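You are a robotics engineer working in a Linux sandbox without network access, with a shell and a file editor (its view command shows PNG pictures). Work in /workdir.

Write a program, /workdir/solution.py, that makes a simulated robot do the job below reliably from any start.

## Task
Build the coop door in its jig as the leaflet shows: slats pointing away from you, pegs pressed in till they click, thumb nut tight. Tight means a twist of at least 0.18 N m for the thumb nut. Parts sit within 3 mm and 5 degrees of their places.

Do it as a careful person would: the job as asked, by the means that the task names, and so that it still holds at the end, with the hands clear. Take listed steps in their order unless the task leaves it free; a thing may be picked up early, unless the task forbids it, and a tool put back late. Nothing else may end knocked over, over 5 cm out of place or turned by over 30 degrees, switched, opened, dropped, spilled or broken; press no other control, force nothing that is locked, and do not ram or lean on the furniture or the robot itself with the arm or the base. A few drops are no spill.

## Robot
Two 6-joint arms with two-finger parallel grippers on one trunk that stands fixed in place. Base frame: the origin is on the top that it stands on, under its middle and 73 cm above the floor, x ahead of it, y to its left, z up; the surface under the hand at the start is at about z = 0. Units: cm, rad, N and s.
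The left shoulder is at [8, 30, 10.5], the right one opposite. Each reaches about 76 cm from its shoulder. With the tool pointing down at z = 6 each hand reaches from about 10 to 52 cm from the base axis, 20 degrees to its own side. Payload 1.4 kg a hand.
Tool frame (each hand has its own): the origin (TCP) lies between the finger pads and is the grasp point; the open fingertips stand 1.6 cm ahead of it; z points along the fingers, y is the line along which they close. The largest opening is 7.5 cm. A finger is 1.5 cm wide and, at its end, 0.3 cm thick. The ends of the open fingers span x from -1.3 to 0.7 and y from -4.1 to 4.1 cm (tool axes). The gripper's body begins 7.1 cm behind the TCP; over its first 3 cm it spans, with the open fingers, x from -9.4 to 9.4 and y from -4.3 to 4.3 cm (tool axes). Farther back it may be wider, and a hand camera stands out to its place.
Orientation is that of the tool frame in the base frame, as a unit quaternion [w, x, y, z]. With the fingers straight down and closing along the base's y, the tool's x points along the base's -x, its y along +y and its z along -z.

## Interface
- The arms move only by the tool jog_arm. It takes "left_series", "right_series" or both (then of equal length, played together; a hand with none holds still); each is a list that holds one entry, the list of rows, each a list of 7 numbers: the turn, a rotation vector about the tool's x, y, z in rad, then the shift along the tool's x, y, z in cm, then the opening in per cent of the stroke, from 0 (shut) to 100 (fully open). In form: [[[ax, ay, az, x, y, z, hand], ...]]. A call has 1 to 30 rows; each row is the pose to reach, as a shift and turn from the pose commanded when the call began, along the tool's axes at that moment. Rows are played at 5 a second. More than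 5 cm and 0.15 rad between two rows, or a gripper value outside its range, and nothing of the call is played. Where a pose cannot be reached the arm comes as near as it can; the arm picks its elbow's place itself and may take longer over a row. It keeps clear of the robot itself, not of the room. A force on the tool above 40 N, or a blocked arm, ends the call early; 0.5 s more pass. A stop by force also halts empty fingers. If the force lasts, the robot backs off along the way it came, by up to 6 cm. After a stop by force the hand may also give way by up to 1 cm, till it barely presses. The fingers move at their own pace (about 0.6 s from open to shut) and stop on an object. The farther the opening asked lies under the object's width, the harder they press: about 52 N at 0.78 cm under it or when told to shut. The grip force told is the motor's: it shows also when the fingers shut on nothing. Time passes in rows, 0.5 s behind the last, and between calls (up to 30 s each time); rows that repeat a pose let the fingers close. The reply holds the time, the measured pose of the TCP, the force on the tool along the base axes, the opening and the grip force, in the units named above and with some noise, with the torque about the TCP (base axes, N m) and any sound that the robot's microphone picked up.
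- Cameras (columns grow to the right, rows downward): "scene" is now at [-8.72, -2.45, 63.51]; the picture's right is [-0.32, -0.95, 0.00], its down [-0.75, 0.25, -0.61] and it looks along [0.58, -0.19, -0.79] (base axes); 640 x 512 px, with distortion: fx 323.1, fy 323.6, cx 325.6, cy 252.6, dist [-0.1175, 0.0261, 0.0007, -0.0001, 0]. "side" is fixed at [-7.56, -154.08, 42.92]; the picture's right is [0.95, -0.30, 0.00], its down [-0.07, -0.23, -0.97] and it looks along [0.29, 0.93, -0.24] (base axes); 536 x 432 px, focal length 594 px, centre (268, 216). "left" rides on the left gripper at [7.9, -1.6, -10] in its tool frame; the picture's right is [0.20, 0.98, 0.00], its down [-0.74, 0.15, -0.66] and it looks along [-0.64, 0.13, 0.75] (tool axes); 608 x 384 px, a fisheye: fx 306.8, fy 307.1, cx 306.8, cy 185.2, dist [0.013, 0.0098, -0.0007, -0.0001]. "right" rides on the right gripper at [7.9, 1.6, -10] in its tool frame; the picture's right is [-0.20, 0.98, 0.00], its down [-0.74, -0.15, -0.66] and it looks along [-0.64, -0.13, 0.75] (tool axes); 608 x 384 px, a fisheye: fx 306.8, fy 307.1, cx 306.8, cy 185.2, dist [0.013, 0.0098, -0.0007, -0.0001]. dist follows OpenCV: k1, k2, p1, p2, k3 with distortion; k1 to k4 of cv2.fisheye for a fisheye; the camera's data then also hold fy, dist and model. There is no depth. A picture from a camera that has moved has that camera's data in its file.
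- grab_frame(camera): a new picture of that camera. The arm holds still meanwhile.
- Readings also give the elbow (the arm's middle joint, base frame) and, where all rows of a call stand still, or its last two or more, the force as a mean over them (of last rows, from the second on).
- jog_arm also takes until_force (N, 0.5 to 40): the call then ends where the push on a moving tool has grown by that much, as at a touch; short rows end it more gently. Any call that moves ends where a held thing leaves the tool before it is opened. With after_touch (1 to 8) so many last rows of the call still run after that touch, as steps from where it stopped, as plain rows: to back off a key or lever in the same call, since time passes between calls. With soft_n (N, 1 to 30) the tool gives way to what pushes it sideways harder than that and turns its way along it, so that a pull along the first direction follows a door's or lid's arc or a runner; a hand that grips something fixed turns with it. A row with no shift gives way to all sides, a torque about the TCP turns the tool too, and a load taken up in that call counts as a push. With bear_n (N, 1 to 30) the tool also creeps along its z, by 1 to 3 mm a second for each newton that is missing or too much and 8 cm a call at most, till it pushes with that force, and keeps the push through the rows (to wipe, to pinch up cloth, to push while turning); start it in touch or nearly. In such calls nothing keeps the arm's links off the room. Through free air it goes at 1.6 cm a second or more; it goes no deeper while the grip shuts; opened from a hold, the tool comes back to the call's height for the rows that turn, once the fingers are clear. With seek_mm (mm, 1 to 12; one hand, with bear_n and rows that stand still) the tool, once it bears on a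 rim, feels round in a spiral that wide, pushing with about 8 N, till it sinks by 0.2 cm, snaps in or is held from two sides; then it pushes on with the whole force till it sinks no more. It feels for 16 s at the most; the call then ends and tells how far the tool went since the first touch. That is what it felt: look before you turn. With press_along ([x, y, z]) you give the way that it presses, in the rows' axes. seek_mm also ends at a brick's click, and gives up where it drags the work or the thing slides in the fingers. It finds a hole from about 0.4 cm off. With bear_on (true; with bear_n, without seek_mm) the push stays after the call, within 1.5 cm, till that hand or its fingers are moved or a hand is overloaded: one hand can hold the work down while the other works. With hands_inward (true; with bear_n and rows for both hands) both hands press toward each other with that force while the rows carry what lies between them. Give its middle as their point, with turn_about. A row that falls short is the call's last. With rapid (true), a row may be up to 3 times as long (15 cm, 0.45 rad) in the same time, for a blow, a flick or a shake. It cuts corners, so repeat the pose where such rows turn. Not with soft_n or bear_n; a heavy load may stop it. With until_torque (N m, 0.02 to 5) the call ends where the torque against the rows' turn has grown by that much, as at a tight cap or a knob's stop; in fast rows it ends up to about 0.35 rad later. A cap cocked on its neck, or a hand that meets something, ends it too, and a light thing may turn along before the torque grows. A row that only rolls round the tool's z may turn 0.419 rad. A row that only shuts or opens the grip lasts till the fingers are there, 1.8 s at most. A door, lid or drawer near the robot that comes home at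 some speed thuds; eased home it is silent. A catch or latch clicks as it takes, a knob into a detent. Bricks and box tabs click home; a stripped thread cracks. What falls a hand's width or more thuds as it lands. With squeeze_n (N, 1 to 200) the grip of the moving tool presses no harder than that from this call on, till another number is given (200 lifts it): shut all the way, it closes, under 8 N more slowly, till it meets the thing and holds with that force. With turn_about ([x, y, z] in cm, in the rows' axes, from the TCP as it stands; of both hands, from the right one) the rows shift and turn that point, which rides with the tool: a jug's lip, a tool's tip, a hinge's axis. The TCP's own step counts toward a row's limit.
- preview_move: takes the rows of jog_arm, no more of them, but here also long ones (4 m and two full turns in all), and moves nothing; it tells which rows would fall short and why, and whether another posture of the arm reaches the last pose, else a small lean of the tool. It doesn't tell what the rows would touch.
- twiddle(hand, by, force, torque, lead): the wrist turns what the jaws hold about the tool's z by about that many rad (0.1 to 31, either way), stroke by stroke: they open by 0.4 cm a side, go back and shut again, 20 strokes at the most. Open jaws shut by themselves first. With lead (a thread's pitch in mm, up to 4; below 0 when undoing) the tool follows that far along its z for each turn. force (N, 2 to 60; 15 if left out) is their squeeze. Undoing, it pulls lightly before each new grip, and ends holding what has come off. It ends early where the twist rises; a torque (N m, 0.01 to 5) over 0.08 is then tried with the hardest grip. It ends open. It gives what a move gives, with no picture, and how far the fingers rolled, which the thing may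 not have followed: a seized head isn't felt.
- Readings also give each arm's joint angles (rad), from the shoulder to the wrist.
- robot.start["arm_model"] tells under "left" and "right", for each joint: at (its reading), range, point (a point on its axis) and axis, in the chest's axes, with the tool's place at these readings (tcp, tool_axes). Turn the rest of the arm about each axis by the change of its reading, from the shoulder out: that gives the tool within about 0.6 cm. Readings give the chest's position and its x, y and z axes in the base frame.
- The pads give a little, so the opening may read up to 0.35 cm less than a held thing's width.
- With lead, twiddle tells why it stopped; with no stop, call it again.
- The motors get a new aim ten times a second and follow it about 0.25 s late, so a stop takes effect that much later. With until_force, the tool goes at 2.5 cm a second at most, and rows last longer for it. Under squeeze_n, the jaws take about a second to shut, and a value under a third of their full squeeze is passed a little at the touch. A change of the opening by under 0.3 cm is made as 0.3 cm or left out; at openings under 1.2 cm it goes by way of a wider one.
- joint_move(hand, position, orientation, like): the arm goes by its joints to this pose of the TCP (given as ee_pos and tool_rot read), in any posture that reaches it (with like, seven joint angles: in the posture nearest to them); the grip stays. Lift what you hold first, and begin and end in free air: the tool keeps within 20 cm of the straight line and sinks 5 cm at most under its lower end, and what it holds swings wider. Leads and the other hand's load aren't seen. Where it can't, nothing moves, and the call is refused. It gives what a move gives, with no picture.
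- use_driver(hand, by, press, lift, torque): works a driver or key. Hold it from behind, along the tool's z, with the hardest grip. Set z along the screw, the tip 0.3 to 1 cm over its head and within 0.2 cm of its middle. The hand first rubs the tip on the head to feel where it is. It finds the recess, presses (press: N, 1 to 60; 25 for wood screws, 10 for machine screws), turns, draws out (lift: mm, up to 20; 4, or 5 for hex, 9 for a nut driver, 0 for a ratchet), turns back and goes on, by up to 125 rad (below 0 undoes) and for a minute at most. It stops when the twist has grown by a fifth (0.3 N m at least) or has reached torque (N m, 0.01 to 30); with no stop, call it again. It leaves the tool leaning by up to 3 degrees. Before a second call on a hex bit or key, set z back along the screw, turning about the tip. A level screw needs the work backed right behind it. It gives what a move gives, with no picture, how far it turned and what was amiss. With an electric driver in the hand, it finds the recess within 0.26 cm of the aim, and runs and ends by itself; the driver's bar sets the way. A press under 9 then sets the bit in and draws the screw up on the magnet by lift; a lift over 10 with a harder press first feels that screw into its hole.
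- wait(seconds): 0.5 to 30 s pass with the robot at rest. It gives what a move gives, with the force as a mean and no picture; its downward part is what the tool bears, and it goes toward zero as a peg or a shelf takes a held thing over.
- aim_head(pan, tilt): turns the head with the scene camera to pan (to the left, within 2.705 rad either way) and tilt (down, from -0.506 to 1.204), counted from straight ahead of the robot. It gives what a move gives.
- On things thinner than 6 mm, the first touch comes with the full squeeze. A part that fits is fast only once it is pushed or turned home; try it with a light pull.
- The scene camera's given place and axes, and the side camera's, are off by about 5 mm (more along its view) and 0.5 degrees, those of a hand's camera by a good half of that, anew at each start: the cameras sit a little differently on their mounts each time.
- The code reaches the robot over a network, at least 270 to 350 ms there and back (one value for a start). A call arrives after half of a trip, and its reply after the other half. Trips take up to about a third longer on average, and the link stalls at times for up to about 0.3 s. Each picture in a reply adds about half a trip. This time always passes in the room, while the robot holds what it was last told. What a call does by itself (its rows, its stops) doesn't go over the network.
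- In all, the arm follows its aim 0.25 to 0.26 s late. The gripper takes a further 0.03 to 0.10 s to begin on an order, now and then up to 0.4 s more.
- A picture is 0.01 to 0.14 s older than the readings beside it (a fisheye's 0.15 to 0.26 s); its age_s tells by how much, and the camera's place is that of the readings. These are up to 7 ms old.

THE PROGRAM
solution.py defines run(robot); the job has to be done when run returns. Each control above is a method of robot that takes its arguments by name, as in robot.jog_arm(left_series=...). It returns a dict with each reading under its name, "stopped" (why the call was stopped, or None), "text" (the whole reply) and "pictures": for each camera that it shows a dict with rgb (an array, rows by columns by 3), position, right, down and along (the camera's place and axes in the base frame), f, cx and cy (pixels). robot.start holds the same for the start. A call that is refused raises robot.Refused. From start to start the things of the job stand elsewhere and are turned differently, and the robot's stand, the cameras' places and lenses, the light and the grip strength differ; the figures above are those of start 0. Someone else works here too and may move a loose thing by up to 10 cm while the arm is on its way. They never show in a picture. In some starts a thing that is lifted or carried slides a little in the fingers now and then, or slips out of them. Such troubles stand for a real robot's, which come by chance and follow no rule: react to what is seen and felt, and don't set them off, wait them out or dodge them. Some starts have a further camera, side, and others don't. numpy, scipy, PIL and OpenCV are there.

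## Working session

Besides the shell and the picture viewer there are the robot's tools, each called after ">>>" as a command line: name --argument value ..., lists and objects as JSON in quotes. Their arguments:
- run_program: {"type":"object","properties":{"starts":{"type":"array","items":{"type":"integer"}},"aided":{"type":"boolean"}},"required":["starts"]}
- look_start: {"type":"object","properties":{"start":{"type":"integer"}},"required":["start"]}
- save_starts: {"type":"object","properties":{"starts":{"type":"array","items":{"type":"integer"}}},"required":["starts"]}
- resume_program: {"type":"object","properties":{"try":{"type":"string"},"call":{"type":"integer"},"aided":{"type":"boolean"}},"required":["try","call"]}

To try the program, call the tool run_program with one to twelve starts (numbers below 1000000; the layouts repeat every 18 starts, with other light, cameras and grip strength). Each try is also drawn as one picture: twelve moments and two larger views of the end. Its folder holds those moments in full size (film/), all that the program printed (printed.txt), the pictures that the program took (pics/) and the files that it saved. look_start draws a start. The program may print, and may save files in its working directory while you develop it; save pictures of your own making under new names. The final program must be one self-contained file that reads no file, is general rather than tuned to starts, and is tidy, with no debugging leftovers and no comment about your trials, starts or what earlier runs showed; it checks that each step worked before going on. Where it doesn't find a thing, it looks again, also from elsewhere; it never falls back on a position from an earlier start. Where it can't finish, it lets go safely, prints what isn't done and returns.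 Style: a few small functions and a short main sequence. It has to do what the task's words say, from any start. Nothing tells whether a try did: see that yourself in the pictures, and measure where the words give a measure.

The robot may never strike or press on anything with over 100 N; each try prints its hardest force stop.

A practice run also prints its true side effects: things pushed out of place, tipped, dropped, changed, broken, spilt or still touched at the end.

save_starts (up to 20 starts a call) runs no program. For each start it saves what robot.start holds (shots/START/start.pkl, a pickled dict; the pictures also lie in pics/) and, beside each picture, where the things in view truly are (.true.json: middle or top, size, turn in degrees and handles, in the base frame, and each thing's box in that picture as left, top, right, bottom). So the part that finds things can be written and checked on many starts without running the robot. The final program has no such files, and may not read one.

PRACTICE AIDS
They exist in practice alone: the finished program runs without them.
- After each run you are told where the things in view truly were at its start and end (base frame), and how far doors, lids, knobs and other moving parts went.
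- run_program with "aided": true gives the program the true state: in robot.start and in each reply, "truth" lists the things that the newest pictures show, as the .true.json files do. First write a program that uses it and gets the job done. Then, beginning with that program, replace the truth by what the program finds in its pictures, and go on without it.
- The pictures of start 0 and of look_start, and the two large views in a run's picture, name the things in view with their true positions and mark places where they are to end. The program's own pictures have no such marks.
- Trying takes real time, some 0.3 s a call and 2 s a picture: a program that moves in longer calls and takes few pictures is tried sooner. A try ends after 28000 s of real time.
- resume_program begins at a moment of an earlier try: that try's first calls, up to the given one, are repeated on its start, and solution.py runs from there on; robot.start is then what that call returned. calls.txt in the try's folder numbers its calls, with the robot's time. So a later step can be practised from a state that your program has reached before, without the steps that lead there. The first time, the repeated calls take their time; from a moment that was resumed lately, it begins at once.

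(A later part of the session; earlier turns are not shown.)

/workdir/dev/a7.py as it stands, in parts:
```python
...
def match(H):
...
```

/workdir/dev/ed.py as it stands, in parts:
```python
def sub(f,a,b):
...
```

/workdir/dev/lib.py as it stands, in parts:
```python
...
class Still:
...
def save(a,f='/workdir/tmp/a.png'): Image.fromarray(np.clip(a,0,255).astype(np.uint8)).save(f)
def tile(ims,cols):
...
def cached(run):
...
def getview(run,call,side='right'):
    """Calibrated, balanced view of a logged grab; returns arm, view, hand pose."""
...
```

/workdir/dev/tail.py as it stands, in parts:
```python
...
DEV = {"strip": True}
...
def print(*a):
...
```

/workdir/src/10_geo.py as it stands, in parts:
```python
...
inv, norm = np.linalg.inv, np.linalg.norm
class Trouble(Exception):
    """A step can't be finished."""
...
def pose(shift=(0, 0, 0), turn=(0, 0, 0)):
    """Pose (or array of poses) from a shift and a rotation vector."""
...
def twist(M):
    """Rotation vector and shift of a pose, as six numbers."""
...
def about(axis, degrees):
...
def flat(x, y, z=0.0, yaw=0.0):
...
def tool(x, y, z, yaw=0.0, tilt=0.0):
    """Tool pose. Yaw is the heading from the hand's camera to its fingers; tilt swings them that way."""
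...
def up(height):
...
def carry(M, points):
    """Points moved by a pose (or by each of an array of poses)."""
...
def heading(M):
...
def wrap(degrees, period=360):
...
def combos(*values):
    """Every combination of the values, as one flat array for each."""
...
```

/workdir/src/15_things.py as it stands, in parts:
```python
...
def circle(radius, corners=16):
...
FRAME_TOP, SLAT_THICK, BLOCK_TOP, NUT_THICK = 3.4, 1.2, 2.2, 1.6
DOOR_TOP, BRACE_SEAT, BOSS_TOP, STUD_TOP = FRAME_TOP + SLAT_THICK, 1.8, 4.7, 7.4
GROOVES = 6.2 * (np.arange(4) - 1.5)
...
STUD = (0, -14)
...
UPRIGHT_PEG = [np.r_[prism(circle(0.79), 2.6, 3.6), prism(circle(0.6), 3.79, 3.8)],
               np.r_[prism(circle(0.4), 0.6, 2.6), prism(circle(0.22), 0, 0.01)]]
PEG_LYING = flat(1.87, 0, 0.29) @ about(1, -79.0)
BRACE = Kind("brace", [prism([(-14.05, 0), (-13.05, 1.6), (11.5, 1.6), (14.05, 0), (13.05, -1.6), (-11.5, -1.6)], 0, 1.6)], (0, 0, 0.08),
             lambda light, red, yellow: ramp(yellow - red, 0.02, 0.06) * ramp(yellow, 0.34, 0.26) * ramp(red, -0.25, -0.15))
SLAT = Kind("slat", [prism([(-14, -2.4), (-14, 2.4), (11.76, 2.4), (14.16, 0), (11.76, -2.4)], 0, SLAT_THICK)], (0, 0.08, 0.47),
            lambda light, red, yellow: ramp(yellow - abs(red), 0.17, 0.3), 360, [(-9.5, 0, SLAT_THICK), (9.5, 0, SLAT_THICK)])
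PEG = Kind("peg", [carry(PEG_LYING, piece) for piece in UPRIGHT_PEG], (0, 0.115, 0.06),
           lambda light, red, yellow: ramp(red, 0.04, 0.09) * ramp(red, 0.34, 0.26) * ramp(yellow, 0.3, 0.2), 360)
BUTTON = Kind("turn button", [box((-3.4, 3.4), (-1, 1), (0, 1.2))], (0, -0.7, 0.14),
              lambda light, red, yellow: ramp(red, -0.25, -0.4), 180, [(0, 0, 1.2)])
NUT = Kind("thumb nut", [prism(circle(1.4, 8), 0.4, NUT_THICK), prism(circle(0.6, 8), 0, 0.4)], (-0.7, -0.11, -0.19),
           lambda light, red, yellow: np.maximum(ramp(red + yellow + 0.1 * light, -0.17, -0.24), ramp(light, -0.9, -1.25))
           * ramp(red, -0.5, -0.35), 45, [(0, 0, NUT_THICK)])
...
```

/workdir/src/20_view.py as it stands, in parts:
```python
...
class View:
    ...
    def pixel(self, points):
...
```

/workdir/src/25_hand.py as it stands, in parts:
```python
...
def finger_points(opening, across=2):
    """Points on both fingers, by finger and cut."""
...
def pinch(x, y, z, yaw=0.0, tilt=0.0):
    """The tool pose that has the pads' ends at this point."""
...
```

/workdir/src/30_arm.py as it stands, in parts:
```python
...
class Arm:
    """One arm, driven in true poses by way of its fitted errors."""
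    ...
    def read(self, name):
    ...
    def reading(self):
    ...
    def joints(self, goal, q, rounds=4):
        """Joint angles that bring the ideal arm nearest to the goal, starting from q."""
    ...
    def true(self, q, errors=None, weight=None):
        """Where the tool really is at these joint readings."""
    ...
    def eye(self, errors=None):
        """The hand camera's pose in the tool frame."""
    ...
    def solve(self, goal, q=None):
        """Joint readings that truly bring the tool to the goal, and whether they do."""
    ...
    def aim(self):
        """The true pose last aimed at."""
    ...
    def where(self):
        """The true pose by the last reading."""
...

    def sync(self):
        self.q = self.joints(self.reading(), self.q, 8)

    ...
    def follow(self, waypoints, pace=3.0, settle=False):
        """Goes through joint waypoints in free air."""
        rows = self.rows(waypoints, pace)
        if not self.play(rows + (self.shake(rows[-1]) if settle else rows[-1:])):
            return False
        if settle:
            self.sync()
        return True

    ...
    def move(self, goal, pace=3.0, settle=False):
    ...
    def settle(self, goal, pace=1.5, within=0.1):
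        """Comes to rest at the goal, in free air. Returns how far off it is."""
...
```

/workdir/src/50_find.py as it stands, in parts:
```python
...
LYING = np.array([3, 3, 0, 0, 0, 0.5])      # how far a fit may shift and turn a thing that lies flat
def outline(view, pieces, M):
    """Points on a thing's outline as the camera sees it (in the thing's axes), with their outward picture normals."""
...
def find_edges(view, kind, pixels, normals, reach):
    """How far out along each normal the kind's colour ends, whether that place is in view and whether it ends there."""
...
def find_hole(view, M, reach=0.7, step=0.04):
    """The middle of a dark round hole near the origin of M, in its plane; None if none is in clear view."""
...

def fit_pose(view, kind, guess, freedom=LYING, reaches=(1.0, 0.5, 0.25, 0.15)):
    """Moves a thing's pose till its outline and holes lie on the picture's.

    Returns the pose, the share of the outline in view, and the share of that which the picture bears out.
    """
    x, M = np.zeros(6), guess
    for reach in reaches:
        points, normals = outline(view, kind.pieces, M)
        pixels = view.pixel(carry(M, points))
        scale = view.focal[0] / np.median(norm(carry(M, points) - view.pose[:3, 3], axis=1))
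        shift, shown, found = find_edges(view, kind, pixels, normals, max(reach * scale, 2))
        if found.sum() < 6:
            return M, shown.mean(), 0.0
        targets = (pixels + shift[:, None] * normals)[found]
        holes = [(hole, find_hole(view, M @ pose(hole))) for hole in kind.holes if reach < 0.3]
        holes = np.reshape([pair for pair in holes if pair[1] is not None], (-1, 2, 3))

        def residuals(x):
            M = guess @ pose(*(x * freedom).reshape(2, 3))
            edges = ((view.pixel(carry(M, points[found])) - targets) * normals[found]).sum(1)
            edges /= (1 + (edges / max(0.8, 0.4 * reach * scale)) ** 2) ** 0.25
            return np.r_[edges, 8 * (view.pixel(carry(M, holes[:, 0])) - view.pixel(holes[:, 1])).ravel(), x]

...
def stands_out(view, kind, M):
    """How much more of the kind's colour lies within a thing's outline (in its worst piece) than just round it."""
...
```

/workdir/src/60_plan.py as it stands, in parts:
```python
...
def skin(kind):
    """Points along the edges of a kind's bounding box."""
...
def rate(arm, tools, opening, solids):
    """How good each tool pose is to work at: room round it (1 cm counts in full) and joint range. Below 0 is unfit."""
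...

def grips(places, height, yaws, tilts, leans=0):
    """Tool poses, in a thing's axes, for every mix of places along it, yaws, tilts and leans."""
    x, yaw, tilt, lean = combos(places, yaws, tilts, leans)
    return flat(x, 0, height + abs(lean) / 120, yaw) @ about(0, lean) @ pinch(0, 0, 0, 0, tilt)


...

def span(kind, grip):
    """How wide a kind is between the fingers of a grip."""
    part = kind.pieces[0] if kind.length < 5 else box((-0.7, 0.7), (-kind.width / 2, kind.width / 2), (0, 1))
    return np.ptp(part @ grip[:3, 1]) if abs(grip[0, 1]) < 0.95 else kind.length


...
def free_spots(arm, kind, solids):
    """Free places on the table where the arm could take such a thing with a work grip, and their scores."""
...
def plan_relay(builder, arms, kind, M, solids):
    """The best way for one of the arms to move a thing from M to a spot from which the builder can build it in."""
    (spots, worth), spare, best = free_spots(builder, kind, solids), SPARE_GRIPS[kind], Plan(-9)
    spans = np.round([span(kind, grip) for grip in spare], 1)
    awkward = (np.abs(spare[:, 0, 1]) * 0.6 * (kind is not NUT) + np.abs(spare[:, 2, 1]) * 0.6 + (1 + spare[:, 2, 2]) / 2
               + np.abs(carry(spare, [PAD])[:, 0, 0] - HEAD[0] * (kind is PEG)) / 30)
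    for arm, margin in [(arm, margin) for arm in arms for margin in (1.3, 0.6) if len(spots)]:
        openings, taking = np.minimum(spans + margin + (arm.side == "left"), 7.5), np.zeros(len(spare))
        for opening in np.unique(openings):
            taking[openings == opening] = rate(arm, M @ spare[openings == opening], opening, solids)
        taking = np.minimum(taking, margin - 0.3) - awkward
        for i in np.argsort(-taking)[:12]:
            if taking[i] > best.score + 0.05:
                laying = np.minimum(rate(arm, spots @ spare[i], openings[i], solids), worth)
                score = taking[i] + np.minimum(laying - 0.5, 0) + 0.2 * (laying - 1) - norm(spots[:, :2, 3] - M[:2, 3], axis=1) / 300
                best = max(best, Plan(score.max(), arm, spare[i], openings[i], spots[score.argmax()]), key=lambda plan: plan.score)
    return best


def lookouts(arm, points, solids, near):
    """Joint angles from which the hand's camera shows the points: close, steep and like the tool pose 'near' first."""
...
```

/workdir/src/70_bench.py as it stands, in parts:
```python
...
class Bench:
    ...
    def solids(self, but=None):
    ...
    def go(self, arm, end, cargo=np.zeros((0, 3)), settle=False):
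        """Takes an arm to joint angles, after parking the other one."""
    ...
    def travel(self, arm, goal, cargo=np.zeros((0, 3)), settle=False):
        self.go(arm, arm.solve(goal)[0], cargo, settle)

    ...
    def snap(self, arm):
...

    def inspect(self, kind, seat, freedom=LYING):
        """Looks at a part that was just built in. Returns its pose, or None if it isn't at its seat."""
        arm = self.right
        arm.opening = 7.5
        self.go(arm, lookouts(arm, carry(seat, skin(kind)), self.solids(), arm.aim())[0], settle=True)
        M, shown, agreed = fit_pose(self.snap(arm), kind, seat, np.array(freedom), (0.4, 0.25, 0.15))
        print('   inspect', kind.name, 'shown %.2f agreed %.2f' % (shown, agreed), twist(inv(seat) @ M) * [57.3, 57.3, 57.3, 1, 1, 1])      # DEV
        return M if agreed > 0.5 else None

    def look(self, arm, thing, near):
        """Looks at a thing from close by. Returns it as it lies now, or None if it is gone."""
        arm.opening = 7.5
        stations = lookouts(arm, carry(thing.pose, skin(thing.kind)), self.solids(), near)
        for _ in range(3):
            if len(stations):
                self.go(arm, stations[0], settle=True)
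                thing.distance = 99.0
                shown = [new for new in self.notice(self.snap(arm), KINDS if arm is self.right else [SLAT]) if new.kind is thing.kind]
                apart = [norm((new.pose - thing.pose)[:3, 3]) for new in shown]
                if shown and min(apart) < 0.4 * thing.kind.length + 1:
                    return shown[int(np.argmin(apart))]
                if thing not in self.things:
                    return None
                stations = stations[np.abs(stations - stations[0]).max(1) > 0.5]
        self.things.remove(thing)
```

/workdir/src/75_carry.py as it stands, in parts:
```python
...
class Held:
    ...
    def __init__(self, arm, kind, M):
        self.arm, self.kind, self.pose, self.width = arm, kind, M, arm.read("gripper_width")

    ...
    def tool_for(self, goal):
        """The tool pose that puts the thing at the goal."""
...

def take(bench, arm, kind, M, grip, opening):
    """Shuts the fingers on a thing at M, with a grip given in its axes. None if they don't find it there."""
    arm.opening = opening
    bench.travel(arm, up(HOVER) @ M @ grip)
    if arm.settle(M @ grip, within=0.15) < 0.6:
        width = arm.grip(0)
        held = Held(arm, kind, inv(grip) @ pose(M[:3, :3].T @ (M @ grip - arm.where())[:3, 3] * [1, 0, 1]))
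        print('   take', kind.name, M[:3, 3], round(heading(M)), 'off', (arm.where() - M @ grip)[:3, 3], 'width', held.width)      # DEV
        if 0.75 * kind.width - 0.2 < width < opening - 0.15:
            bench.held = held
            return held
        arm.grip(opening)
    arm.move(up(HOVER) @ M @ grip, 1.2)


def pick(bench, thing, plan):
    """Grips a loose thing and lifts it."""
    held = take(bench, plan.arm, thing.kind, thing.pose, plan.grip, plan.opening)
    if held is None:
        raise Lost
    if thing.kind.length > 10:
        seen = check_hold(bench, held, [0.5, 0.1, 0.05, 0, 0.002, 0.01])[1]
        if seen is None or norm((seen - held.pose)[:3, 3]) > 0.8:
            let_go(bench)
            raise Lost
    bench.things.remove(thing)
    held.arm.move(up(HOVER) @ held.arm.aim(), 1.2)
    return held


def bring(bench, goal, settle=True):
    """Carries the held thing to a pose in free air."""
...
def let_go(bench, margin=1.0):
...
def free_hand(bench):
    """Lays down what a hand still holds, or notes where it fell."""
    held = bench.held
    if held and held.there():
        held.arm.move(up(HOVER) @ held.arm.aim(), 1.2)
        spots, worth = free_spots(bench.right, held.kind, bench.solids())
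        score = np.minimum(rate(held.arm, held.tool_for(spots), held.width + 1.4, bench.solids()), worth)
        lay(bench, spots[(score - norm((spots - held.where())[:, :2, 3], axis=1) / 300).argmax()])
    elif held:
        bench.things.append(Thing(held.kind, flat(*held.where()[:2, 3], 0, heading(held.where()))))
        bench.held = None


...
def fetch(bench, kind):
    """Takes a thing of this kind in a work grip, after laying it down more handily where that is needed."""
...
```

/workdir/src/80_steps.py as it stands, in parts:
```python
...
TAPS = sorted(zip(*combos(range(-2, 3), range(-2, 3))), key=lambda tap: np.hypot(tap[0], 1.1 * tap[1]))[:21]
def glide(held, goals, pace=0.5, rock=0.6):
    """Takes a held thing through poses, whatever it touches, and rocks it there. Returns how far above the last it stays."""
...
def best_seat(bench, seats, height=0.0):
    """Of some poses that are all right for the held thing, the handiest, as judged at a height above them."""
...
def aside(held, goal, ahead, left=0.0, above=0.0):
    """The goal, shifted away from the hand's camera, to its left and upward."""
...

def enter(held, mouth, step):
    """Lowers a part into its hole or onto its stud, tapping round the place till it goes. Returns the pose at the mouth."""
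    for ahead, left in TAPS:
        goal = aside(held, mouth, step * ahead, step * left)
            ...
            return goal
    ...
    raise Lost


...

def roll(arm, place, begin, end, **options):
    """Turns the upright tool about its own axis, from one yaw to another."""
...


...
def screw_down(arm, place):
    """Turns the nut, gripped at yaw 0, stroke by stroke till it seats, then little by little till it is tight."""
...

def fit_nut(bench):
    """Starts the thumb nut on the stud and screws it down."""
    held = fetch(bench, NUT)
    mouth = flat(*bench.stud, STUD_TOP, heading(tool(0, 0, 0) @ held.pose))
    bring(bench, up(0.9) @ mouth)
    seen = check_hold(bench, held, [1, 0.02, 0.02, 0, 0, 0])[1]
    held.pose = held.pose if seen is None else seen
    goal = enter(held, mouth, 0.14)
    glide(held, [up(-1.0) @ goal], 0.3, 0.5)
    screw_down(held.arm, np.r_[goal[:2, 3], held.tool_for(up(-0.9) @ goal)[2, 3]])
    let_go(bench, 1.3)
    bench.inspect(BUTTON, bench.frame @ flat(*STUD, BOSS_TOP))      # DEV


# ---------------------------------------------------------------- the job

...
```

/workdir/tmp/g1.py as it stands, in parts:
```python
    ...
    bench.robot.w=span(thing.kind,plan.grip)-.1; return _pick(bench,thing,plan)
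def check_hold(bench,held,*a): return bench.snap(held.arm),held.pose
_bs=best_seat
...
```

View /workdir/tmp/a.png

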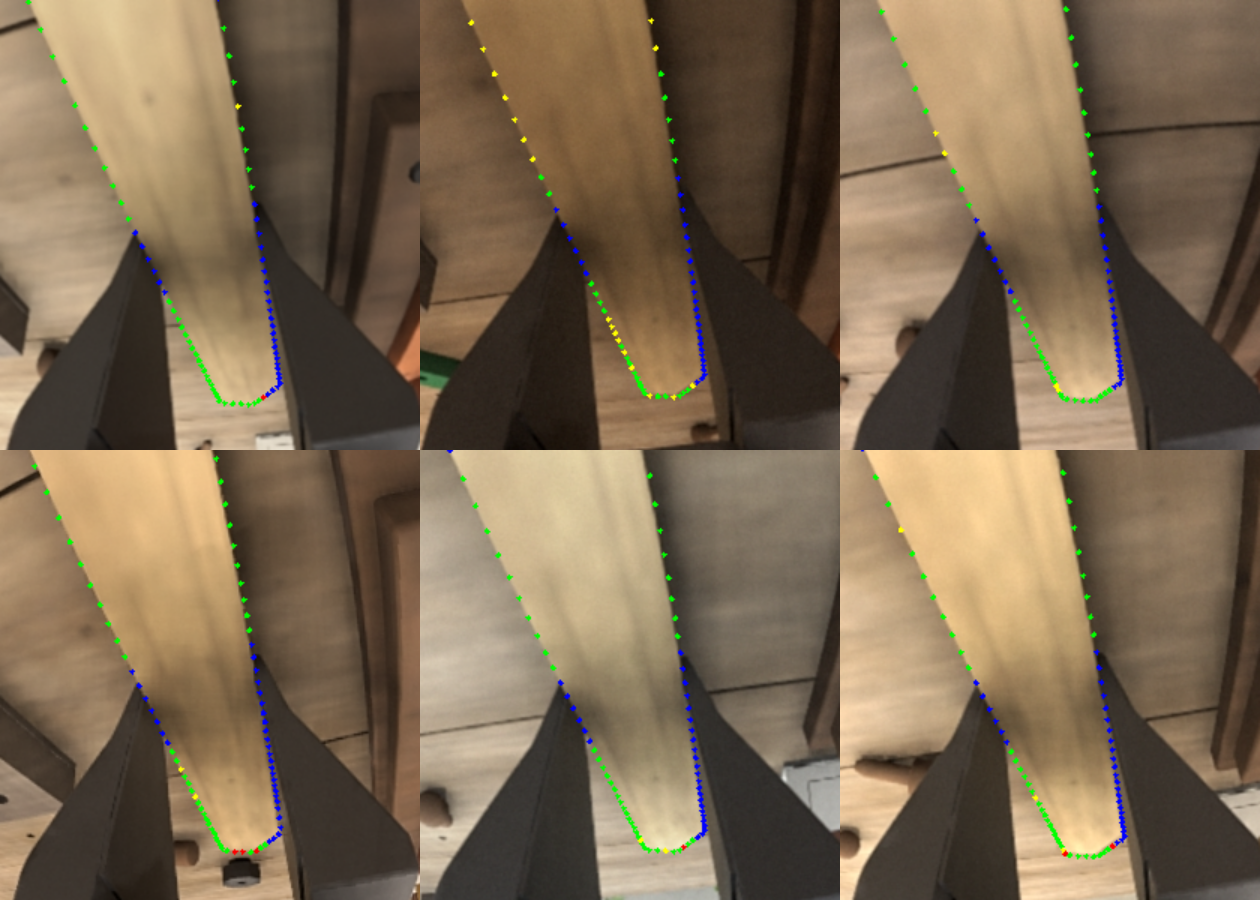

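```bash
cd /workdir && export OMP_NUM_THREADS=1 && cat > tmp/j4.py <<'E'
exec(open('/workdir/dev/lib.py').read())
for run in sys.argv[1:]:
    D=cached(run); arm=Arm(Still(D['start']),'right'); C=arm.reading(); rows=[]
    for i,e in enumerate(D['log'],1):
        if 'right_series' not in e['args']: continue
        S=np.array(e['args']['right_series'][0]); arm.reply=e['reply']; C=C@pose(S[-1,3:6],S[-1,:3])
        if e['reply']['stopped'] or 'out of reach' in e['reply']['text']: C=arm.reading(); print('rebase',i); continue
        nxt=D['log'][i] if i<len(D['log']) else None
        if nxt and nxt['name']=='grab_frame' and len(S)>1:
            R=arm.reading(); w=C[:2,3]-arm.base[:2]; r=norm(w); w/=r; d=(R-C)[:3,3]*10
            rows.append([i,r,d[:2]@w,d[1]*w[0]-d[0]*w[1],d[2],np.degrees(norm(twist(inv(C)@R)[:3]))])
    rows=np.array(rows); print(run,len(rows))
    for a,b in ((0,30),(30,38),(38,45),(45,70)):
        s=rows[(rows[:,1]>=a)&(rows[:,1]<b)]
        if len(s): print('  r',a,b,len(s),'mean',s[:,2:].mean(0),'sd',s[:,2:].std(0))
    n=len(rows)//4
    print('  by time',*[rows[k*n:(k+1)*n,2:].mean(0) for k in range(4)])
E
python3 tmp/j4.py 018_start9 018_start1 021_start2
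```

```text
rebase 124
rebase 768
018_start9 108
  r 0 30 36 mean [-0.67 -0.5   0.49  0.47] sd [1.07 0.8  1.36 0.27]
  r 30 38 27 mean [-0.53 -0.76  0.81  0.54] sd [1.36 0.82 2.34 0.34]
  r 38 45 30 mean [-1.26 -1.26  0.16  0.6 ] sd [1.23 1.24 2.02 0.2 ]
  r 45 70 15 mean [-0.91 -2.06  0.77  0.68] sd [1.55 1.52 2.6  0.19]
  by time [ 0.17 -0.28  0.16  0.21] [-1.04 -0.8   0.53  0.67] [-1.37 -1.09  0.51  0.64] [-1.09 -1.82  0.87  0.69]
rebase 1726
018_start1 422
  r 0 30 51 mean [-0.8  -0.36 -1.5   0.29] sd [0.95 0.88 1.1  0.12]
  r 30 38 64 mean [-0.64 -0.92 -1.33  0.29] sd [1.13 0.99 0.96 0.25]
  r 38 45 238 mean [-0.86 -1.27 -1.61  0.34] sd [1.22 1.14 1.05 0.14]
  r 45 70 69 mean [-0.72 -1.47 -1.67  0.42] sd [1.58 1.37 1.59 0.16]
  by time [-0.31 -0.18 -1.    0.32] [-1.3  -0.64 -1.58  0.32] [-1.47 -1.97 -1.84  0.35] [-0.14 -1.79 -1.86  0.34]
021_start2 35
  r 0 30 9 mean [-0.33 -0.01  0.21  0.26] sd [0.42 0.38 0.38 0.06]
  r 30 38 20 mean [-0.25 -0.86 -0.73  0.45] sd [0.74 0.87 1.03 0.19]
  r 38 45 4 mean [-0.12 -0.43  0.77  0.21] sd [0.54 0.22 0.52 0.07]
  r 45 70 2 mean [-1.34 -0.47 -0.24  0.26] sd [0.19 0.19 0.63 0.07]
  by time [ 0.07  0.06 -0.12  0.22] [-0.61 -0.24  0.37  0.24] [-0.86 -0.34  0.52  0.28] [-0.   -1.55 -1.31  0.63]
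```

```bash
cd /workdir && grep -B4 -A2 "left the tool" runs/012_start16/out.txt | cut -c1-160; grep -h -A12 "take thumb nut" runs/018_start1/out.txt | cut -c1-140; grep -h inspect runs/018*/out.txt | cut -c1-110 | awk '{$1="";print}' | sort | head -40
```

```text
[78]    peg [ 24.69 -42.18] 167 25
[78]    turn button [ 39.38 -53.35] 54 32
[78]    peg [ 13.72 -23.51] -5 26
[85]    pick brace [ 43.74 -43.27] -1 score 1.00 off [ 0.04  0.05 -0.01] width 3.12
[86]   [86] jog_arm stopped: stopped in row 5 (right hand): the held thing left the tool; the commanded pose is now the measured one
[88]    LOST
[97]    pick brace [ 44.11 -43.71] 176 score 0.98 off [-0.05  0.   -0.08] width 3.12
[1642]    take thumb nut [  6.86 -54.85   0.  ] -22 off [-0.01  0.04  0.06] width 2.5
[1646]    hold thumb nut shown 0.48 agreed 0.10 [-0.   -0.   -0.    0.04  0.03 -0.01]
[1649]    glide [-0.23 -0.05  0.56] [ 0.03  0.09 -0.06] F [-4.0, 1.0, 7.2] [-0.05, -0.03, -0.02] 2.5
[1650]    glide [ 0.18 -0.02 -0.  ] [ 0.2  -0.32 -0.07] F [-6.2, 0.8, -1.8] [0.0, -0.04, -0.02] 2.5
[1653]    glide [-0.26 -0.05  0.53] [ 0.03  0.08 -0.18] F [-3.1, 0.7, 10.1] [-0.02, -0.03, 0.01] 2.5
[1654]    glide [ 0.06 -0.05 -0.01] [ 0.12 -0.12 -0.18] F [-2.7, 1.3, -2.1] [-0.01, -0.04, 0.03] 2.5
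[1656]    glide [-0.07 -0.07  0.04] [-0.02  0.19 -0.06] F [3.6, -0.1, 0.5] [-0.01, 0.09, -0.01] 2.5
[1657]    glide [-0.09 -0.09  0.19] [-0.07  0.3  -0.06] F [-8.8, 2.0, -2.0] [0.0, -0.25, -0.03] 2.5
[1658]    stroke [ 0.05 -0.1   0.1 ] [3.8, -1.4, 3.2] [0.06, -0.11, 0.07] 2.5
[1663]    stroke [ 0.06 -0.19  0.02] [3.0, -1.3, 0.1] [-0.06, -0.54, 0.06] 2.5
[1669]    stroke [ 0.05 -0.15  0.05] [2.6, -2.1, 5.1] [-0.07, -0.28, 0.05] 2.48
[1675]    stroke [0.03 0.02 0.02] [4.0, -1.8, 2.5] [-0.07, -0.13, 0.1] 2.5
[1681]    stroke [-0.03 -0.16  0.02] [2.2, -1.4, 0.6] [-0.02, -0.57, 0.07] 2.5
 inspect brace shown 1.00 agreed 0.68 [ 0. -1.99 -0.68 -0.17 0.06 -0.07]
 inspect brace shown 1.00 agreed 0.68 [-0. -0.85 -0.11 -0.09 0.08 -0.03]
 inspect brace shown 1.00 agreed 0.75 [-0. -1.54 -0.42 -0.21 0.02 -0.01]
 inspect slat shown 0.92 agreed 0.90 [ 0. 0. 0.27 0.08 -0.03 0. ]
 inspect slat shown 0.93 agreed 0.21 [ 0. 0. -0.09 0.22 -0.1 0. ]
 inspect slat shown 0.93 agreed 0.44 [0. 0. 0.34 0.14 0.01 0. ]
 inspect slat shown 0.94 agreed 0.23 [ 0. 0. 0.19 0.13 -0.02 0. ]
 inspect slat shown 0.94 agreed 0.28 [ 0. 0. 0.09 0.16 -0.03 0. ]
 inspect slat shown 0.95 agreed 0.63 [0. 0. 0.12 0.28 0.02 0. ]
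 inspect slat shown 0.96 agreed 0.83 [ 0. 0. 0.34 0.05 -0.03 0. ]
 inspect slat shown 1.00 agreed 0.45 [ 0. 0. -0.13 0.14 -0.07 0. ]
 inspect slat shown 1.00 agreed 0.47 [0. 0. 0.07 0.09 0.03 0. ]
 inspect slat shown 1.00 agreed 0.60 [ 0. 0. 0.04 0.01 -0.06 0. ]
 inspect slat shown 1.00 agreed 0.60 [ 0. 0. 0.27 -0.04 0.05 0. ]
 inspect slat shown 1.00 agreed 0.60 [0. 0. 0.27 0.13 0.02 0. ]
 inspect slat shown 1.00 agreed 0.61 [ 0. 0. 0.08 0.18 -0.07 0. ]
 inspect slat shown 1.00 agreed 0.61 [0. 0. 0.04 0.2 0.04 0. ]
 inspect slat shown 1.00 agreed 0.65 [ 0. 0. -0.02 0.2 -0.08 0. ]
 inspect slat shown 1.00 agreed 0.65 [0. 0. 0.14 0.04 0.04 0. ]
 inspect slat shown 1.00 agreed 0.87 [ 0. 0. 0.27 0.18 -0.08 0. ]
 inspect turn button shown 1.00 agreed 0.02 [ 0. 0. -2.44 0.15 -0.62 0. ]
 inspect turn button shown 1.00 agreed 0.15 [0. 0. 0.09 0.17 0.04 0. ]
 inspect turn button shown 1.00 agreed 0.66 [ 0. 0. -0.66 0.02 -0.11 0. ]
 inspect turn button shown 1.00 agreed 0.69 [ 0. 0. -0.02 -0. -0.12 0. ]
 inspect turn button shown 1.00 agreed 0.94 [ 0. 0. 0.04 0.01 -0.01 0. ]
 inspect turn button shown 1.00 agreed 0.98 [ 0. 0. -0.62 0.03 -0.11 0. ]
 inspect turn button shown 1.00 agreed 0.99 [ 0. 0. -0.37 0.08 0. 0. ]
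```

```bash
cd /workdir && export OMP_NUM_THREADS=1 && cat > tmp/j5.py <<'E'
exec(open('/workdir/dev/lib.py').read())
import re
ims=[]
for run in ['018_start1','018_start5','018_start7','018_start9']:
    step=None
    for l in open(f'runs/{run}/out.txt'):
        if 'STEP' in l: step=l.split('STEP ')[1].strip()
        if 'inspect' not in l: continue
        c=int(re.match(r'\[(\d+)',l).group(1)); arm,view,hand=getview(run,c); F=view.frame
        if 'slat' in step: kind,seat,fr=SLAT,F@flat(0,GROOVES[int(step[-1])-1],FRAME_TOP),LYING
        elif 'brace' in step: kind,seat,fr=BRACE,F@flat(0,0,BRACE_SEAT,-58),np.array([0.3,0.3,0.3,0,0.05,0.02])
        else: kind,seat,fr=BUTTON,F@flat(*STUD,BOSS_TOP),LYING
        M,sh,ag=fit_pose(view,kind,seat,fr,(0.4,0.25,0.15))
        H=[find_hole(view,seat@pose(h)) for h in kind.holes]
        print(run[-1],c,step,'ag %.2f out %.2f'%(ag,stands_out(view,kind,M)),(inv(seat)@M)[:2,3],*[None if h is None else (h-carry(seat,[k])[0])[:2] for h,k in zip(H,kind.holes)],'eye',view.pose[:3,3].round())
        if ag<0.5 or (kind is BRACE and run[-1]=='1'):
            im=view.rgb.copy(); p,n=outline(view,kind.pieces,M); px=view.pixel(carry(M,p)); s,shown,found=find_edges(view,kind,px,n,3)
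            for (u,w),a,b,d in zip(px,shown,found,s): cv2.circle(im,(int(u*16),int(w*16)),24,(0,0,255) if not a else (0,255,0) if b and abs(d)<1.5 else (255,255,0) if b else (255,0,0),-1,shift=4)
            ims.append(im[:310])
save(tile(ims[:6],2))
E
python3 tmp/j5.py
```

```text
1 119 brace ag 0.86 out 0.42 [-0.21  0.02] eye [ 32. -21.  18.]
1 143 slat 1 ag 0.99 out 0.52 [ 0.08 -0.03] [ 0.07 -0.07] [0.08 0.03] eye [ 38. -24.  19.]
1 167 slat 2 ag 0.74 out 0.35 [-0.04  0.05] [-0.04  0.01] [-0.05  0.1 ] eye [ 37. -18.  19.]
1 205 slat 3 ag 0.74 out 0.33 [0.04 0.04] [0.04 0.02] [0.03 0.07] eye [ 37. -12.  19.]
1 244 slat 4 ag 0.74 out 0.33 [0.09 0.03] [0.08 0.02] [0.1  0.04] eye [38. -5. 20.]
1 1634 turn button ag 0.97 out 0.86 [-0.01  0.01] None eye [ 29. -31.  19.]
1 1742 thumb nut ag 0.74 out 0.53 [-0.   -0.12] None eye [ 35. -30.  21.]
5 246 brace ag 0.76 out 0.40 [-0.09  0.08] eye [ 34. -20.  18.]
5 271 slat 1 ag 0.78 out 0.58 [0.14 0.01] [ 0.14 -0.05] [0.14 0.06] eye [ 38. -25.  19.]
5 309 slat 2 ag 0.60 out 0.58 [ 0.13 -0.02] [ 0.14 -0.06] [0.13 0.  ] eye [ 39. -19.  19.]
5 351 slat 3 ag 0.60 out 0.59 [ 0.22 -0.1 ] [ 0.21 -0.08] [ 0.22 -0.11] eye [ 38. -13.  19.]
5 387 slat 4 ag 0.64 out 0.59 [ 0.16 -0.03] [ 0.19 -0.05] [ 0.13 -0.02] eye [39. -6. 19.]
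5 1320 turn button ag 0.99 out 0.87 [0.08 0.  ] None eye [ 31. -31.  19.]
7 120 brace ag 0.73 out 0.42 [-0.17  0.06] eye [ 33. -21.  18.]
7 143 slat 1 ag 0.95 out 0.53 [ 0.18 -0.08] [ 0.19 -0.12] [ 0.18 -0.03] eye [ 38. -24.  19.]
7 168 slat 2 ag 0.75 out 0.32 [ 0.2  -0.08] [ 0.21 -0.07] [ 0.19 -0.07] eye [ 39. -18.  19.]
7 204 slat 3 ag 0.74 out 0.33 [0.28 0.02] [0.3  0.01] [0.27 0.05] eye [ 39. -12.  19.]
7 221 slat 3 ag 0.75 out 0.33 [0.13 0.02] [ 0.13 -0.02] [0.12 0.08] eye [ 39. -12.  19.]
7 259 slat 4 ag 0.76 out 0.32 [0.2  0.04] [0.21 0.04] [0.19 0.05] eye [39. -5. 19.]
7 2186 turn button ag 0.99 out 0.86 [ 0.03 -0.11] None eye [ 30. -32.  19.]
7 2321 thumb nut ag 0.76 out 0.52 [ 0.02 -0.11] None eye [ 36. -30.  21.]
9 217 slat 1 ag 0.94 out 0.53 [ 0.05 -0.03] [ 0.05 -0.08] [0.05 0.04] eye [ 37. -24.  20.]
9 241 slat 2 ag 0.85 out 0.32 [ 0.18 -0.07] [ 0.19 -0.07] [ 0.17 -0.04] eye [ 37. -17.  20.]
9 278 slat 3 ag 0.78 out 0.36 [ 0.14 -0.07] [ 0.13 -0.04] [ 0.15 -0.08] eye [ 37. -11.  20.]
9 316 slat 4 ag 0.85 out 0.30 [ 0.01 -0.06] [ 0.02 -0.06] [ 0.01 -0.04] eye [37. -5. 20.]
9 681 turn button ag 0.15 out 0.84 [0.17 0.04] [0.17 0.06] eye [ 28. -31.  20.]
9 784 thumb nut ag 0.04 out 0.16 [ 0.15 -0.62] [ 0.16 -0.63] eye [ 35. -28.  21.]
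```

View /workdir/tmp/a.png

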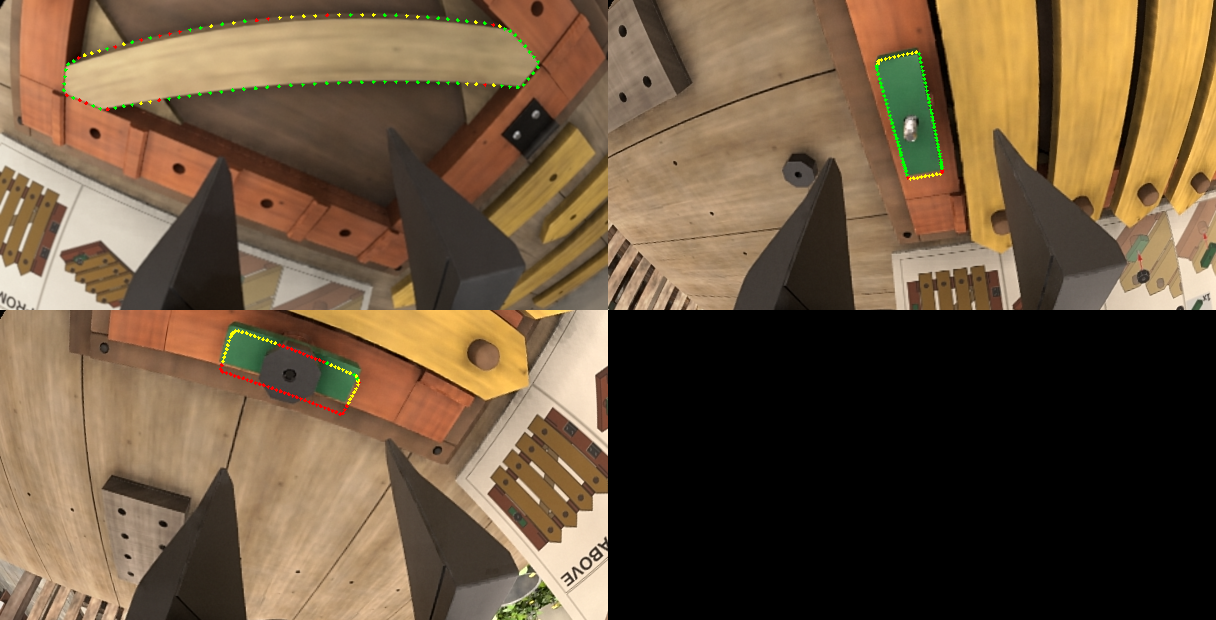

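```bash
cd /workdir && export OMP_NUM_THREADS=1 && python3 - <<'E'
exec(open('dev/ed.py').read())
def between(f,a,b,new):
    s=open(f).read(); i=s.index(a); j=s.index(b,i) if b else len(s); open(f,'w').write(s[:i]+new+s[j:])
# arm
sub('src/30_arm.py','''    def sync(self):
        self.q = self.joints(self.reading(), self.q, 8)''','''    def sync(self, share=1.0):
        """Draws the joint angles last aimed at toward those that are read."""
        self.q = self.q + share * (self.joints(self.reading(), self.q, 8) - self.q)''')
sub('src/30_arm.py','''        if settle:
            self.sync()''','''        if settle:
            self.sync(0.6)''')
# fits
sub('src/50_find.py','def fit_pose(view, kind, guess, freedom=LYING, reaches=(1.0, 0.5, 0.25, 0.15)):','def fit_pose(view, kind, guess, freedom=LYING, reaches=(1.0, 0.5, 0.25, 0.15), holed=True):')
sub('src/50_find.py','for hole in kind.holes if reach < 0.3]','for hole in kind.holes if holed and reach < 0.3]')
# grips
between('src/60_plan.py','def grips(','def span(','''def grips(places, gap, yaws, tilts, leans=0):
    """Tool poses, in a thing's axes, for every mix of places along it, yaws, tilts and leans, with a gap under the fingers."""
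    x, yaw, tilt, lean = combos(places, yaws, tilts, leans)
    tools = flat(x, 0, 0, yaw) @ about(0, lean) @ pinch(0, 0, 0, 0, tilt)
    return up(gap - carry(tools, finger_points(2.2).reshape(-1, 3))[..., 2].min(1)) @ tools


HOVER = 3.5
HEAD = carry(PEG_LYING, [[0, 0, 3.2]])[0]
# The grips with which each kind is built in, best first, and those that only serve to lay it down elsewhere.
WORK_GRIPS = {BRACE: grips(0, 0.3, [0, 180], [15, 25, 5]), SLAT: grips(-4, 0.2, 0, [15, 8, 22]),
              PEG: grips(HEAD[0], 0.05, 0, 42), BUTTON: grips(0, 0.2, [0, 180], [10, 0, 20]),
              NUT: tool(0, 0, 2.2, np.arange(22.5, 360, 45))}
SPARE_GRIPS = {BRACE: grips([0, -3, 3, -6, 6], 0.35, [0, 180], [0, 20, 35, -15]),
               SLAT: grips([0, -3, 3, -6, 6], 0.3, [0, 180], [0, 20, 35]),
               PEG: np.r_[grips(HEAD[0], 0.05, [0, 180, 20, -20, 160, -160, 40, -40, 140, -140], [0, 15, -20, 30, 44], [0, -20, 20]),
                          grips(0, 0.0, [90, -90], [0, 15, -15, 30, 44])],
               BUTTON: np.r_[grips([0, -2, 2], 0.25, [0, 180, 25, -25, 155, -155], [0, 20, -20, 35, 44]),
                             grips(0, 0.25, [90, -90], [0, 20, 35, 44])],
               NUT: grips(0, 0.3, np.arange(22.5, 360, 45), [0, 20, -20, 35, 44])}


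''')
sub('src/60_plan.py','np.abs(spare[:, 2, 1]) * 0.6','np.abs(spare[:, 2, 1]) * 1.2')
# bench
sub('src/70_bench.py','''        self.go(arm, arm.solve(goal)[0], cargo, settle)''','''        end = arm.solve(goal)[0]
        if np.abs((arm.true(end) - goal) * [20, 20, 20, 1]).max() > 1:
            raise Lost
        self.go(arm, end, cargo, settle)''')
between('src/70_bench.py','    def inspect(','    def look(','''    def inspect(self, kind, guesses):
        """Looks at a part that was just built in. Returns its pose, fitted from the best of the guesses."""
        arm = self.right
        arm.opening = 7.5
        stations = lookouts(arm, carry(guesses[0], skin(kind)), self.solids(), arm.aim())
        for reaches in ((0.4, 0.25, 0.15), (1.0, 0.5, 0.25, 0.15)):
            self.go(arm, stations[0], settle=True)
            view = self.snap(arm)
            fits = [fit_pose(view, kind, guess, LYING, reaches, kind is SLAT) for guess in guesses]
            M, _, agreed = max(fits, key=lambda fit: fit[2])
            print('   inspect', kind.name, ['%.2f' % fit[2] for fit in fits], twist(inv(guesses[0]) @ M) * [57.3, 57.3, 57.3, 1, 1, 1])      # DEV
            if agreed > 0.4:
                return M
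            stations = stations[np.abs(stations - stations[0]).max(1) > 0.5]
        raise Trouble(f"the {kind.name} isn't to be seen at its place")

''')
# carry
sub('src/75_carry.py','within=0.15) < 0.6:','within=0.2) < 0.5:')
sub('src/75_carry.py','''        spots, worth = free_spots(bench.right, held.kind, bench.solids())
''','''        alike = held.pose @ about(2, np.arange(0.0, 360, held.kind.period))
        held.pose = alike[norm((WORK_GRIPS[held.kind][0] @ alike)[:, :3, :3] - np.eye(3), axis=(1, 2)).argmin()]
        spots, worth = free_spots(bench.right, held.kind, bench.solids())
''')
# steps
between('src/80_steps.py','def enter(','def roll(','''def enter(held, mouth, step, dip):
    """Lowers a part into its hole or onto its stud, tapping round the place till it dips. Returns the pose at the mouth."""
    for ahead, left in TAPS:
        goal = aside(held, mouth, step * ahead, step * left)
        held.arm.settle(held.tool_for(up(0.4) @ goal))
        if glide(held, [up(-dip) @ goal], 0.3, 0.5) < 0.47 * dip:
            return goal
        glide(held, [up(0.5) @ goal], rock=0)
    raise Lost


def misplaced(kind, M, seat):
    turned = abs(wrap(heading(M) - heading(seat), kind.period))
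    return turned > 3 or np.abs(carry(M, kind.points) - carry(seat, kind.points)).max() > 0.45


def leave(bench, seat, *astray):
    """Lets the held part go and looks at it. If it isn't at its seat, as at one of the poses 'astray', takes it up again."""
    held = bench.held
    let_go(bench, 0.9)
    M = bench.inspect(held.kind, [seat, *astray])
    if not misplaced(held.kind, M, seat):
        bench.fixed += [(seat, piece) for piece in held.kind.pieces]
    elif take(bench, held.arm, held.kind, M, inv(held.pose), held.width + 1.1):
        raise Lost
    else:
        raise Trouble(f"the {held.kind.name} lies askew")


def fit_brace(bench):
    """Pushes the brace's far end into its corner, then leans the other on the frame and swings it till it drops in."""
    held = fetch(bench, BRACE)
    seat = best_seat(bench, bench.frame @ flat(0, 0, BRACE_SEAT, np.array([-58.0, 122.0])), 3)
    way = -np.sign(held.pose[0, 0])
    tip = flat(way * BRACE.length / 2, 0)

    def slanted(ahead, height, pitch, yaw=0.0):
        return seat @ tip @ flat(way * ahead, way * max(ahead, 0) / 4, height, yaw) @ about(1, way * pitch) @ inv(tip)

    bring(bench, slanted(-1, 2.5, 7), False)
    held.arm.settle(held.tool_for(slanted(-1, 0.7, 6)))
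    glide(held, [slanted(1.2, 0.7, 6)], 0.3)
    glide(held, [slanted(1.2, 1.3, -1.5, yaw) for yaw in (0, 3, -3, 0)], 0.12)
    if glide(held, [slanted(0.3, -0.2, 0)]) > 0.45:
        raise Lost
    leave(bench, seat, slanted(0, 0, 3.3))


def fit_slat(bench, groove):
    """Draws a slat back against the stop and lowers it into its groove."""
    held, seat = fetch(bench, SLAT), bench.frame @ flat(0, groove, FRAME_TOP)
    bring(bench, seat @ flat(0.6, 3, 2.5))
    measure_hold(bench, [1.0, 0.1, 0.15, 0, 0.05, 0.01])
    held.arm.move(held.tool_for(seat @ flat(0.6, 0, 2)))
    held.arm.settle(held.tool_for(seat @ flat(0.6, 0, 0.6)))
    glide(held, [seat @ flat(-0.5, 0, 0.5)])
    glide(held, [seat @ flat(-0.5, y, -0.15) for y in (0, 0.6, -0.6, 0)], 0.3)
    glide(held, [seat @ flat(-0.2, 0, -0.05)])
    leave(bench, seat)


def press(bench, place):
    """Presses a peg that stands in its hole with the shut fingers' ends. True if it clicked and is down."""
    arm, nudge = bench.right, np.zeros(2)
    tools = tool(*place, DOOR_TOP + 1.2, np.arange(0, 360, 30.0)) @ pose([-0.2, 0, -1.6])
    home = tools[(rate(arm, tools, 0, bench.solids()) - norm((tools - arm.aim())[:, :3, :3], axis=(1, 2)) / 20).argmax()]
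    arm.opening = 0
    bench.travel(arm, up(3) @ home)
    arm.settle(up(1.5) @ home)
    for depth in np.arange(-0.45, 2.5, 0.35):
        clicked = "snap" in arm.sounds
        moved = arm.move(flat(*nudge, -depth) @ home, 0.3)
        off, force = (arm.where() - home)[:3, 3], arm.read("wrist_force")[2]
        nudge = np.clip(nudge - 0.6 * off[:2], -0.7, 0.7)
        print('   press %.1f' % depth, off, arm.read('wrist_force'), arm.sounds)      # DEV
        if clicked or not moved or force > 32 or norm(off[:2]) > 0.6 or off[2] < -0.6:
            break
    arm.move(up(HOVER) @ home, 1.2)
    return "snap" in arm.sounds and off[2] < 0.25


def fit_peg(bench, hole):
    """Stands a peg in its hole, through the slat into the frame, and presses it home."""
    held, mouth = fetch(bench, PEG), carry(bench.frame, [[*hole[:2], DOOR_TOP]])[0]
    goal = best_seat(bench, flat(*mouth, np.arange(0, 360, 10.0)) @ inv(PEG_LYING), -1.75)
    bring(bench, aside(held, goal, 2.3, 0, 0.9))
    place = find_hole(measure_hold(bench, [0.02, 0.02, 0.5, 0, 0, 0]), flat(*mouth))
    print('   hole', None if place is None else place - mouth)      # DEV
    if place is None:
        raise Lost
    goal = enter(held, pose(place - mouth) @ goal, 0.25, 0.85)
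    held.arm.sounds = ""
    for _ in range(3):
        if glide(held, [up(-1.1) @ goal] + [flat(x, y, -1.75) @ goal for x, y in [*circle(-0.35, 6), (0, 0)]], 0.3, 0.5) > 0.95:
            raise Lost
        stands = held.where()
        let_go(bench, 0.9)
        if press(bench, place[:2]):
            bench.fixed.append((flat(*mouth[:2], DOOR_TOP - 2.6), UPRIGHT_PEG[0]))
            return
        held = take(bench, bench.right, PEG, stands, inv(held.pose), PEG.width + 1.2)
        if held is None:
            break
    raise Trouble("a peg doesn't click home")


def fit_button(bench):
    """Slips the turn button down the stud, along the slats."""
    held = fetch(bench, BUTTON)
    seat = best_seat(bench, bench.frame @ flat(*STUD, BOSS_TOP, np.array([0.0, 180.0])), 3)
    mouth = up(STUD_TOP - BOSS_TOP) @ seat
    bring(bench, up(0.9) @ mouth)
    measure_hold(bench, [1, 0.02, 0.02, 0, 0.03, 0.01])
    goal = enter(held, mouth, 0.14, 0.65)
    for depth in (1.7, STUD_TOP - BOSS_TOP + 0.1):
        if glide(held, [up(-depth) @ goal], 0.3) > 0.5:
            raise Lost
    bench.stud = held.where()[:2, 3]
    leave(bench, seat)


''')
between('src/80_steps.py','def fit_nut(',None,'''def fit_nut(bench):
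    """Starts the thumb nut on the stud and screws it down."""
    held, seat = fetch(bench, NUT), bench.frame @ flat(*STUD, BOSS_TOP)
    mouth = flat(*bench.stud, STUD_TOP, heading(tool(0, 0, 0) @ held.pose))
    bring(bench, up(0.9) @ mouth)
    measure_hold(bench, [1, 0.02, 0.02, 0, 0, 0])
    goal = enter(held, mouth, 0.14, 0.65)
    glide(held, [up(-1.0) @ goal], 0.3, 0.5)
    try:
        screw_down(held.arm, np.r_[goal[:2, 3], held.tool_for(up(-0.9) @ goal)[2, 3]])
    finally:
        let_go(bench, 1.3)
    if misplaced(BUTTON, bench.inspect(BUTTON, [seat]), seat):
        raise Trouble("the turn button has turned with the nut")
''')
between('src/75_carry.py','def check_hold(','def take(','''def measure_hold(bench, freedom):
    """Measures how the held thing sits in the hand, where a picture shows it. Returns the picture."""
    held = bench.held
    view = bench.snap(held.arm)
    hand = view.pose @ inv(held.arm.eye())
    M, shown, agreed = fit_pose(view, held.kind, hand @ held.pose, np.array(freedom), (0.35, 0.25, 0.15))
    print('   hold', held.kind.name, 'shown %.2f agreed %.2f' % (shown, agreed), twist(inv(hand @ held.pose) @ M) * [57.3, 57.3, 57.3, 1, 1, 1])      # DEV
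    held.seen = agreed > 0.4
    if held.seen:
        held.pose = inv(hand) @ M
    return view


''')
sub('src/75_carry.py','''        seen = check_hold(bench, held, [0.5, 0.1, 0.05, 0, 0.002, 0.01])[1]
        if seen is None or norm((seen - held.pose)[:3, 3]) > 0.8:
            let_go(bench)
            raise Lost
''','''        meant = held.pose
        measure_hold(bench, [0.5, 0.1, 0.05, 0, 0.002, 0.01])
        if not held.seen or norm((meant - held.pose)[:3, 3]) > 0.8:
            let_go(bench)
            raise Lost
        held.pose = meant
''')
sub('src/75_carry.py','''        self.arm, self.kind, self.pose, self.width = arm, kind, M, arm.read("gripper_width")''','''        self.arm, self.kind, self.pose, self.width, self.seen = arm, kind, M, arm.read("gripper_width"), False''')
E
cat tmp/g1.py; grep -h "hold thumb\|hold turn" runs/018*/out.txt runs/01[3-7]*/out.txt | cut -c1-110
```

```text
# dry run of the steps: kinematic fake, vision stubbed with the truth
exec(open('/workdir/tmp/p1.py').read().split("if __name__")[0]); exec(open('/workdir/dev/fake.py').read().split("if __name__")[0])
import traceback as _tb
_print=print; OUT=[]
def print(*a):
    if 'LOST' in str(a[0]): OUT.append('LOST'+str(a[1:]))
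class F2(Fake):
    def jog_arm(s,**k):
        r=Fake.jog_arm(s,**k); s.calls+=1; r['heard']='snap'
        for h in s.M:
            if h+'_series' in k: r[h+'_gripper_width']=max(k[h+'_series'][0][-1][6]*.075,s.w)
        return r
    def aim_head(s,**k): pass
    w=0; calls=0
def screw_down(arm,place): roll(arm,place,0,-90); regrip(arm,place,-90.)
def setup(n):
    r=F2(n,globals()); b=Bench(r); b.find_jig(); T=alltruth(n)
    b.fixed=[(flat(37,-19) if M is b.frame else M,c) for M,c in b.fixed]; b.frame=flat(37,-19)
    b.things=[Thing(k,M) for k in KINDS for M in tposes(T,k)]
    for a in b.arms: a.tone=np.float32([0,.15,.25])
    def notice(view,kinds): return list(b.things)
    b.notice=notice; b.inspect=lambda kind,seat,f=0: seat; return r,b
_pick=pick
def pick(bench,thing,plan):
    OUT.append(thing.kind.name[:2]+('' if plan.spot is None else plan.arm.side[0].upper())+'%.1f'%plan.score+('' if plan.score>0 else '[%.0f %.0f %.0f]'%(*thing.pose[:2,3],heading(thing.pose))))
    bench.robot.w=span(thing.kind,plan.grip)-.1; return _pick(bench,thing,plan)
def check_hold(bench,held,*a): return bench.snap(held.arm),held.pose
_bs=best_seat
def best_seat(bench,seats,h=0):
    s=_bs(bench,seats,h); v=rate(bench.held.arm,bench.held.tool_for(up(h)@s[None]),bench.held.width+1,bench.solids())[0]
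    if v<0.3: OUT.append('seat%.1f'%v)
    return s
if __name__=='__main__':
  for n in map(int,sys.argv[1:]):
    r,b=setup(n); t=time.time(); OUT.clear()
    try:
        for st in STEPS[1:]: persist(b,*st[1:])
        stand_clear(b)
    except Trouble as e: OUT.append(repr(e))
    _print(n,r.calls,'%.0fs'%(time.time()-t),' '.join(OUT),flush=True)
[1618]    hold turn button shown 0.51 agreed 0.87 [ 0.   -1.4  -0.1  -0.17 -0.01 -0.03]
[1646]    hold thumb nut shown 0.48 agreed 0.10 [-0.   -0.   -0.    0.04  0.03 -0.01]
[1305]    hold turn button shown 0.50 agreed 0.87 [ 0.    1.    0.02  0.21 -0.   -0.02]
[2166]    hold turn button shown 0.51 agreed 0.96 [-0.    0.6   0.22  0.26  0.01 -0.02]
[2199]    hold thumb nut shown 0.50 agreed 0.16 [-0.   -0.    0.   -0.06 -0.01 -0.02]
[665]    hold turn button shown 0.48 agreed 1.00 [-0.    0.24  0.1   0.12 -0.01 -0.01]
[692]    hold thumb nut shown 0.47 agreed 0.47 [-0.    0.    0.    0.06  0.04 -0.01]
[272]    hold turn button shown 0.51 agreed 1.00 [ 0.   -0.25  0.38 -0.27  0.02 -0.25]
[292]    hold thumb nut shown 0.50 agreed 0.41 [-0.   -0.    0.    0.17  0.04 -0.19]
[21]    hold turn button shown 0.51 agreed 0.93 [-0.   -1.52 -0.03 -0.03 -0.01 -0.03]
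[43]    hold thumb nut shown 0.48 agreed 0.45 [-0.   -0.   -0.    0.01 -0.01 -0.  ]
[22]    hold turn button shown 0.50 agreed 0.89 [ 0.   -1.14 -0.01 -0.11 -0.01 -0.03]
[49]    hold thumb nut shown 0.50 agreed 0.19 [-0.   -0.    0.   -0.07 -0.   -0.01]
```

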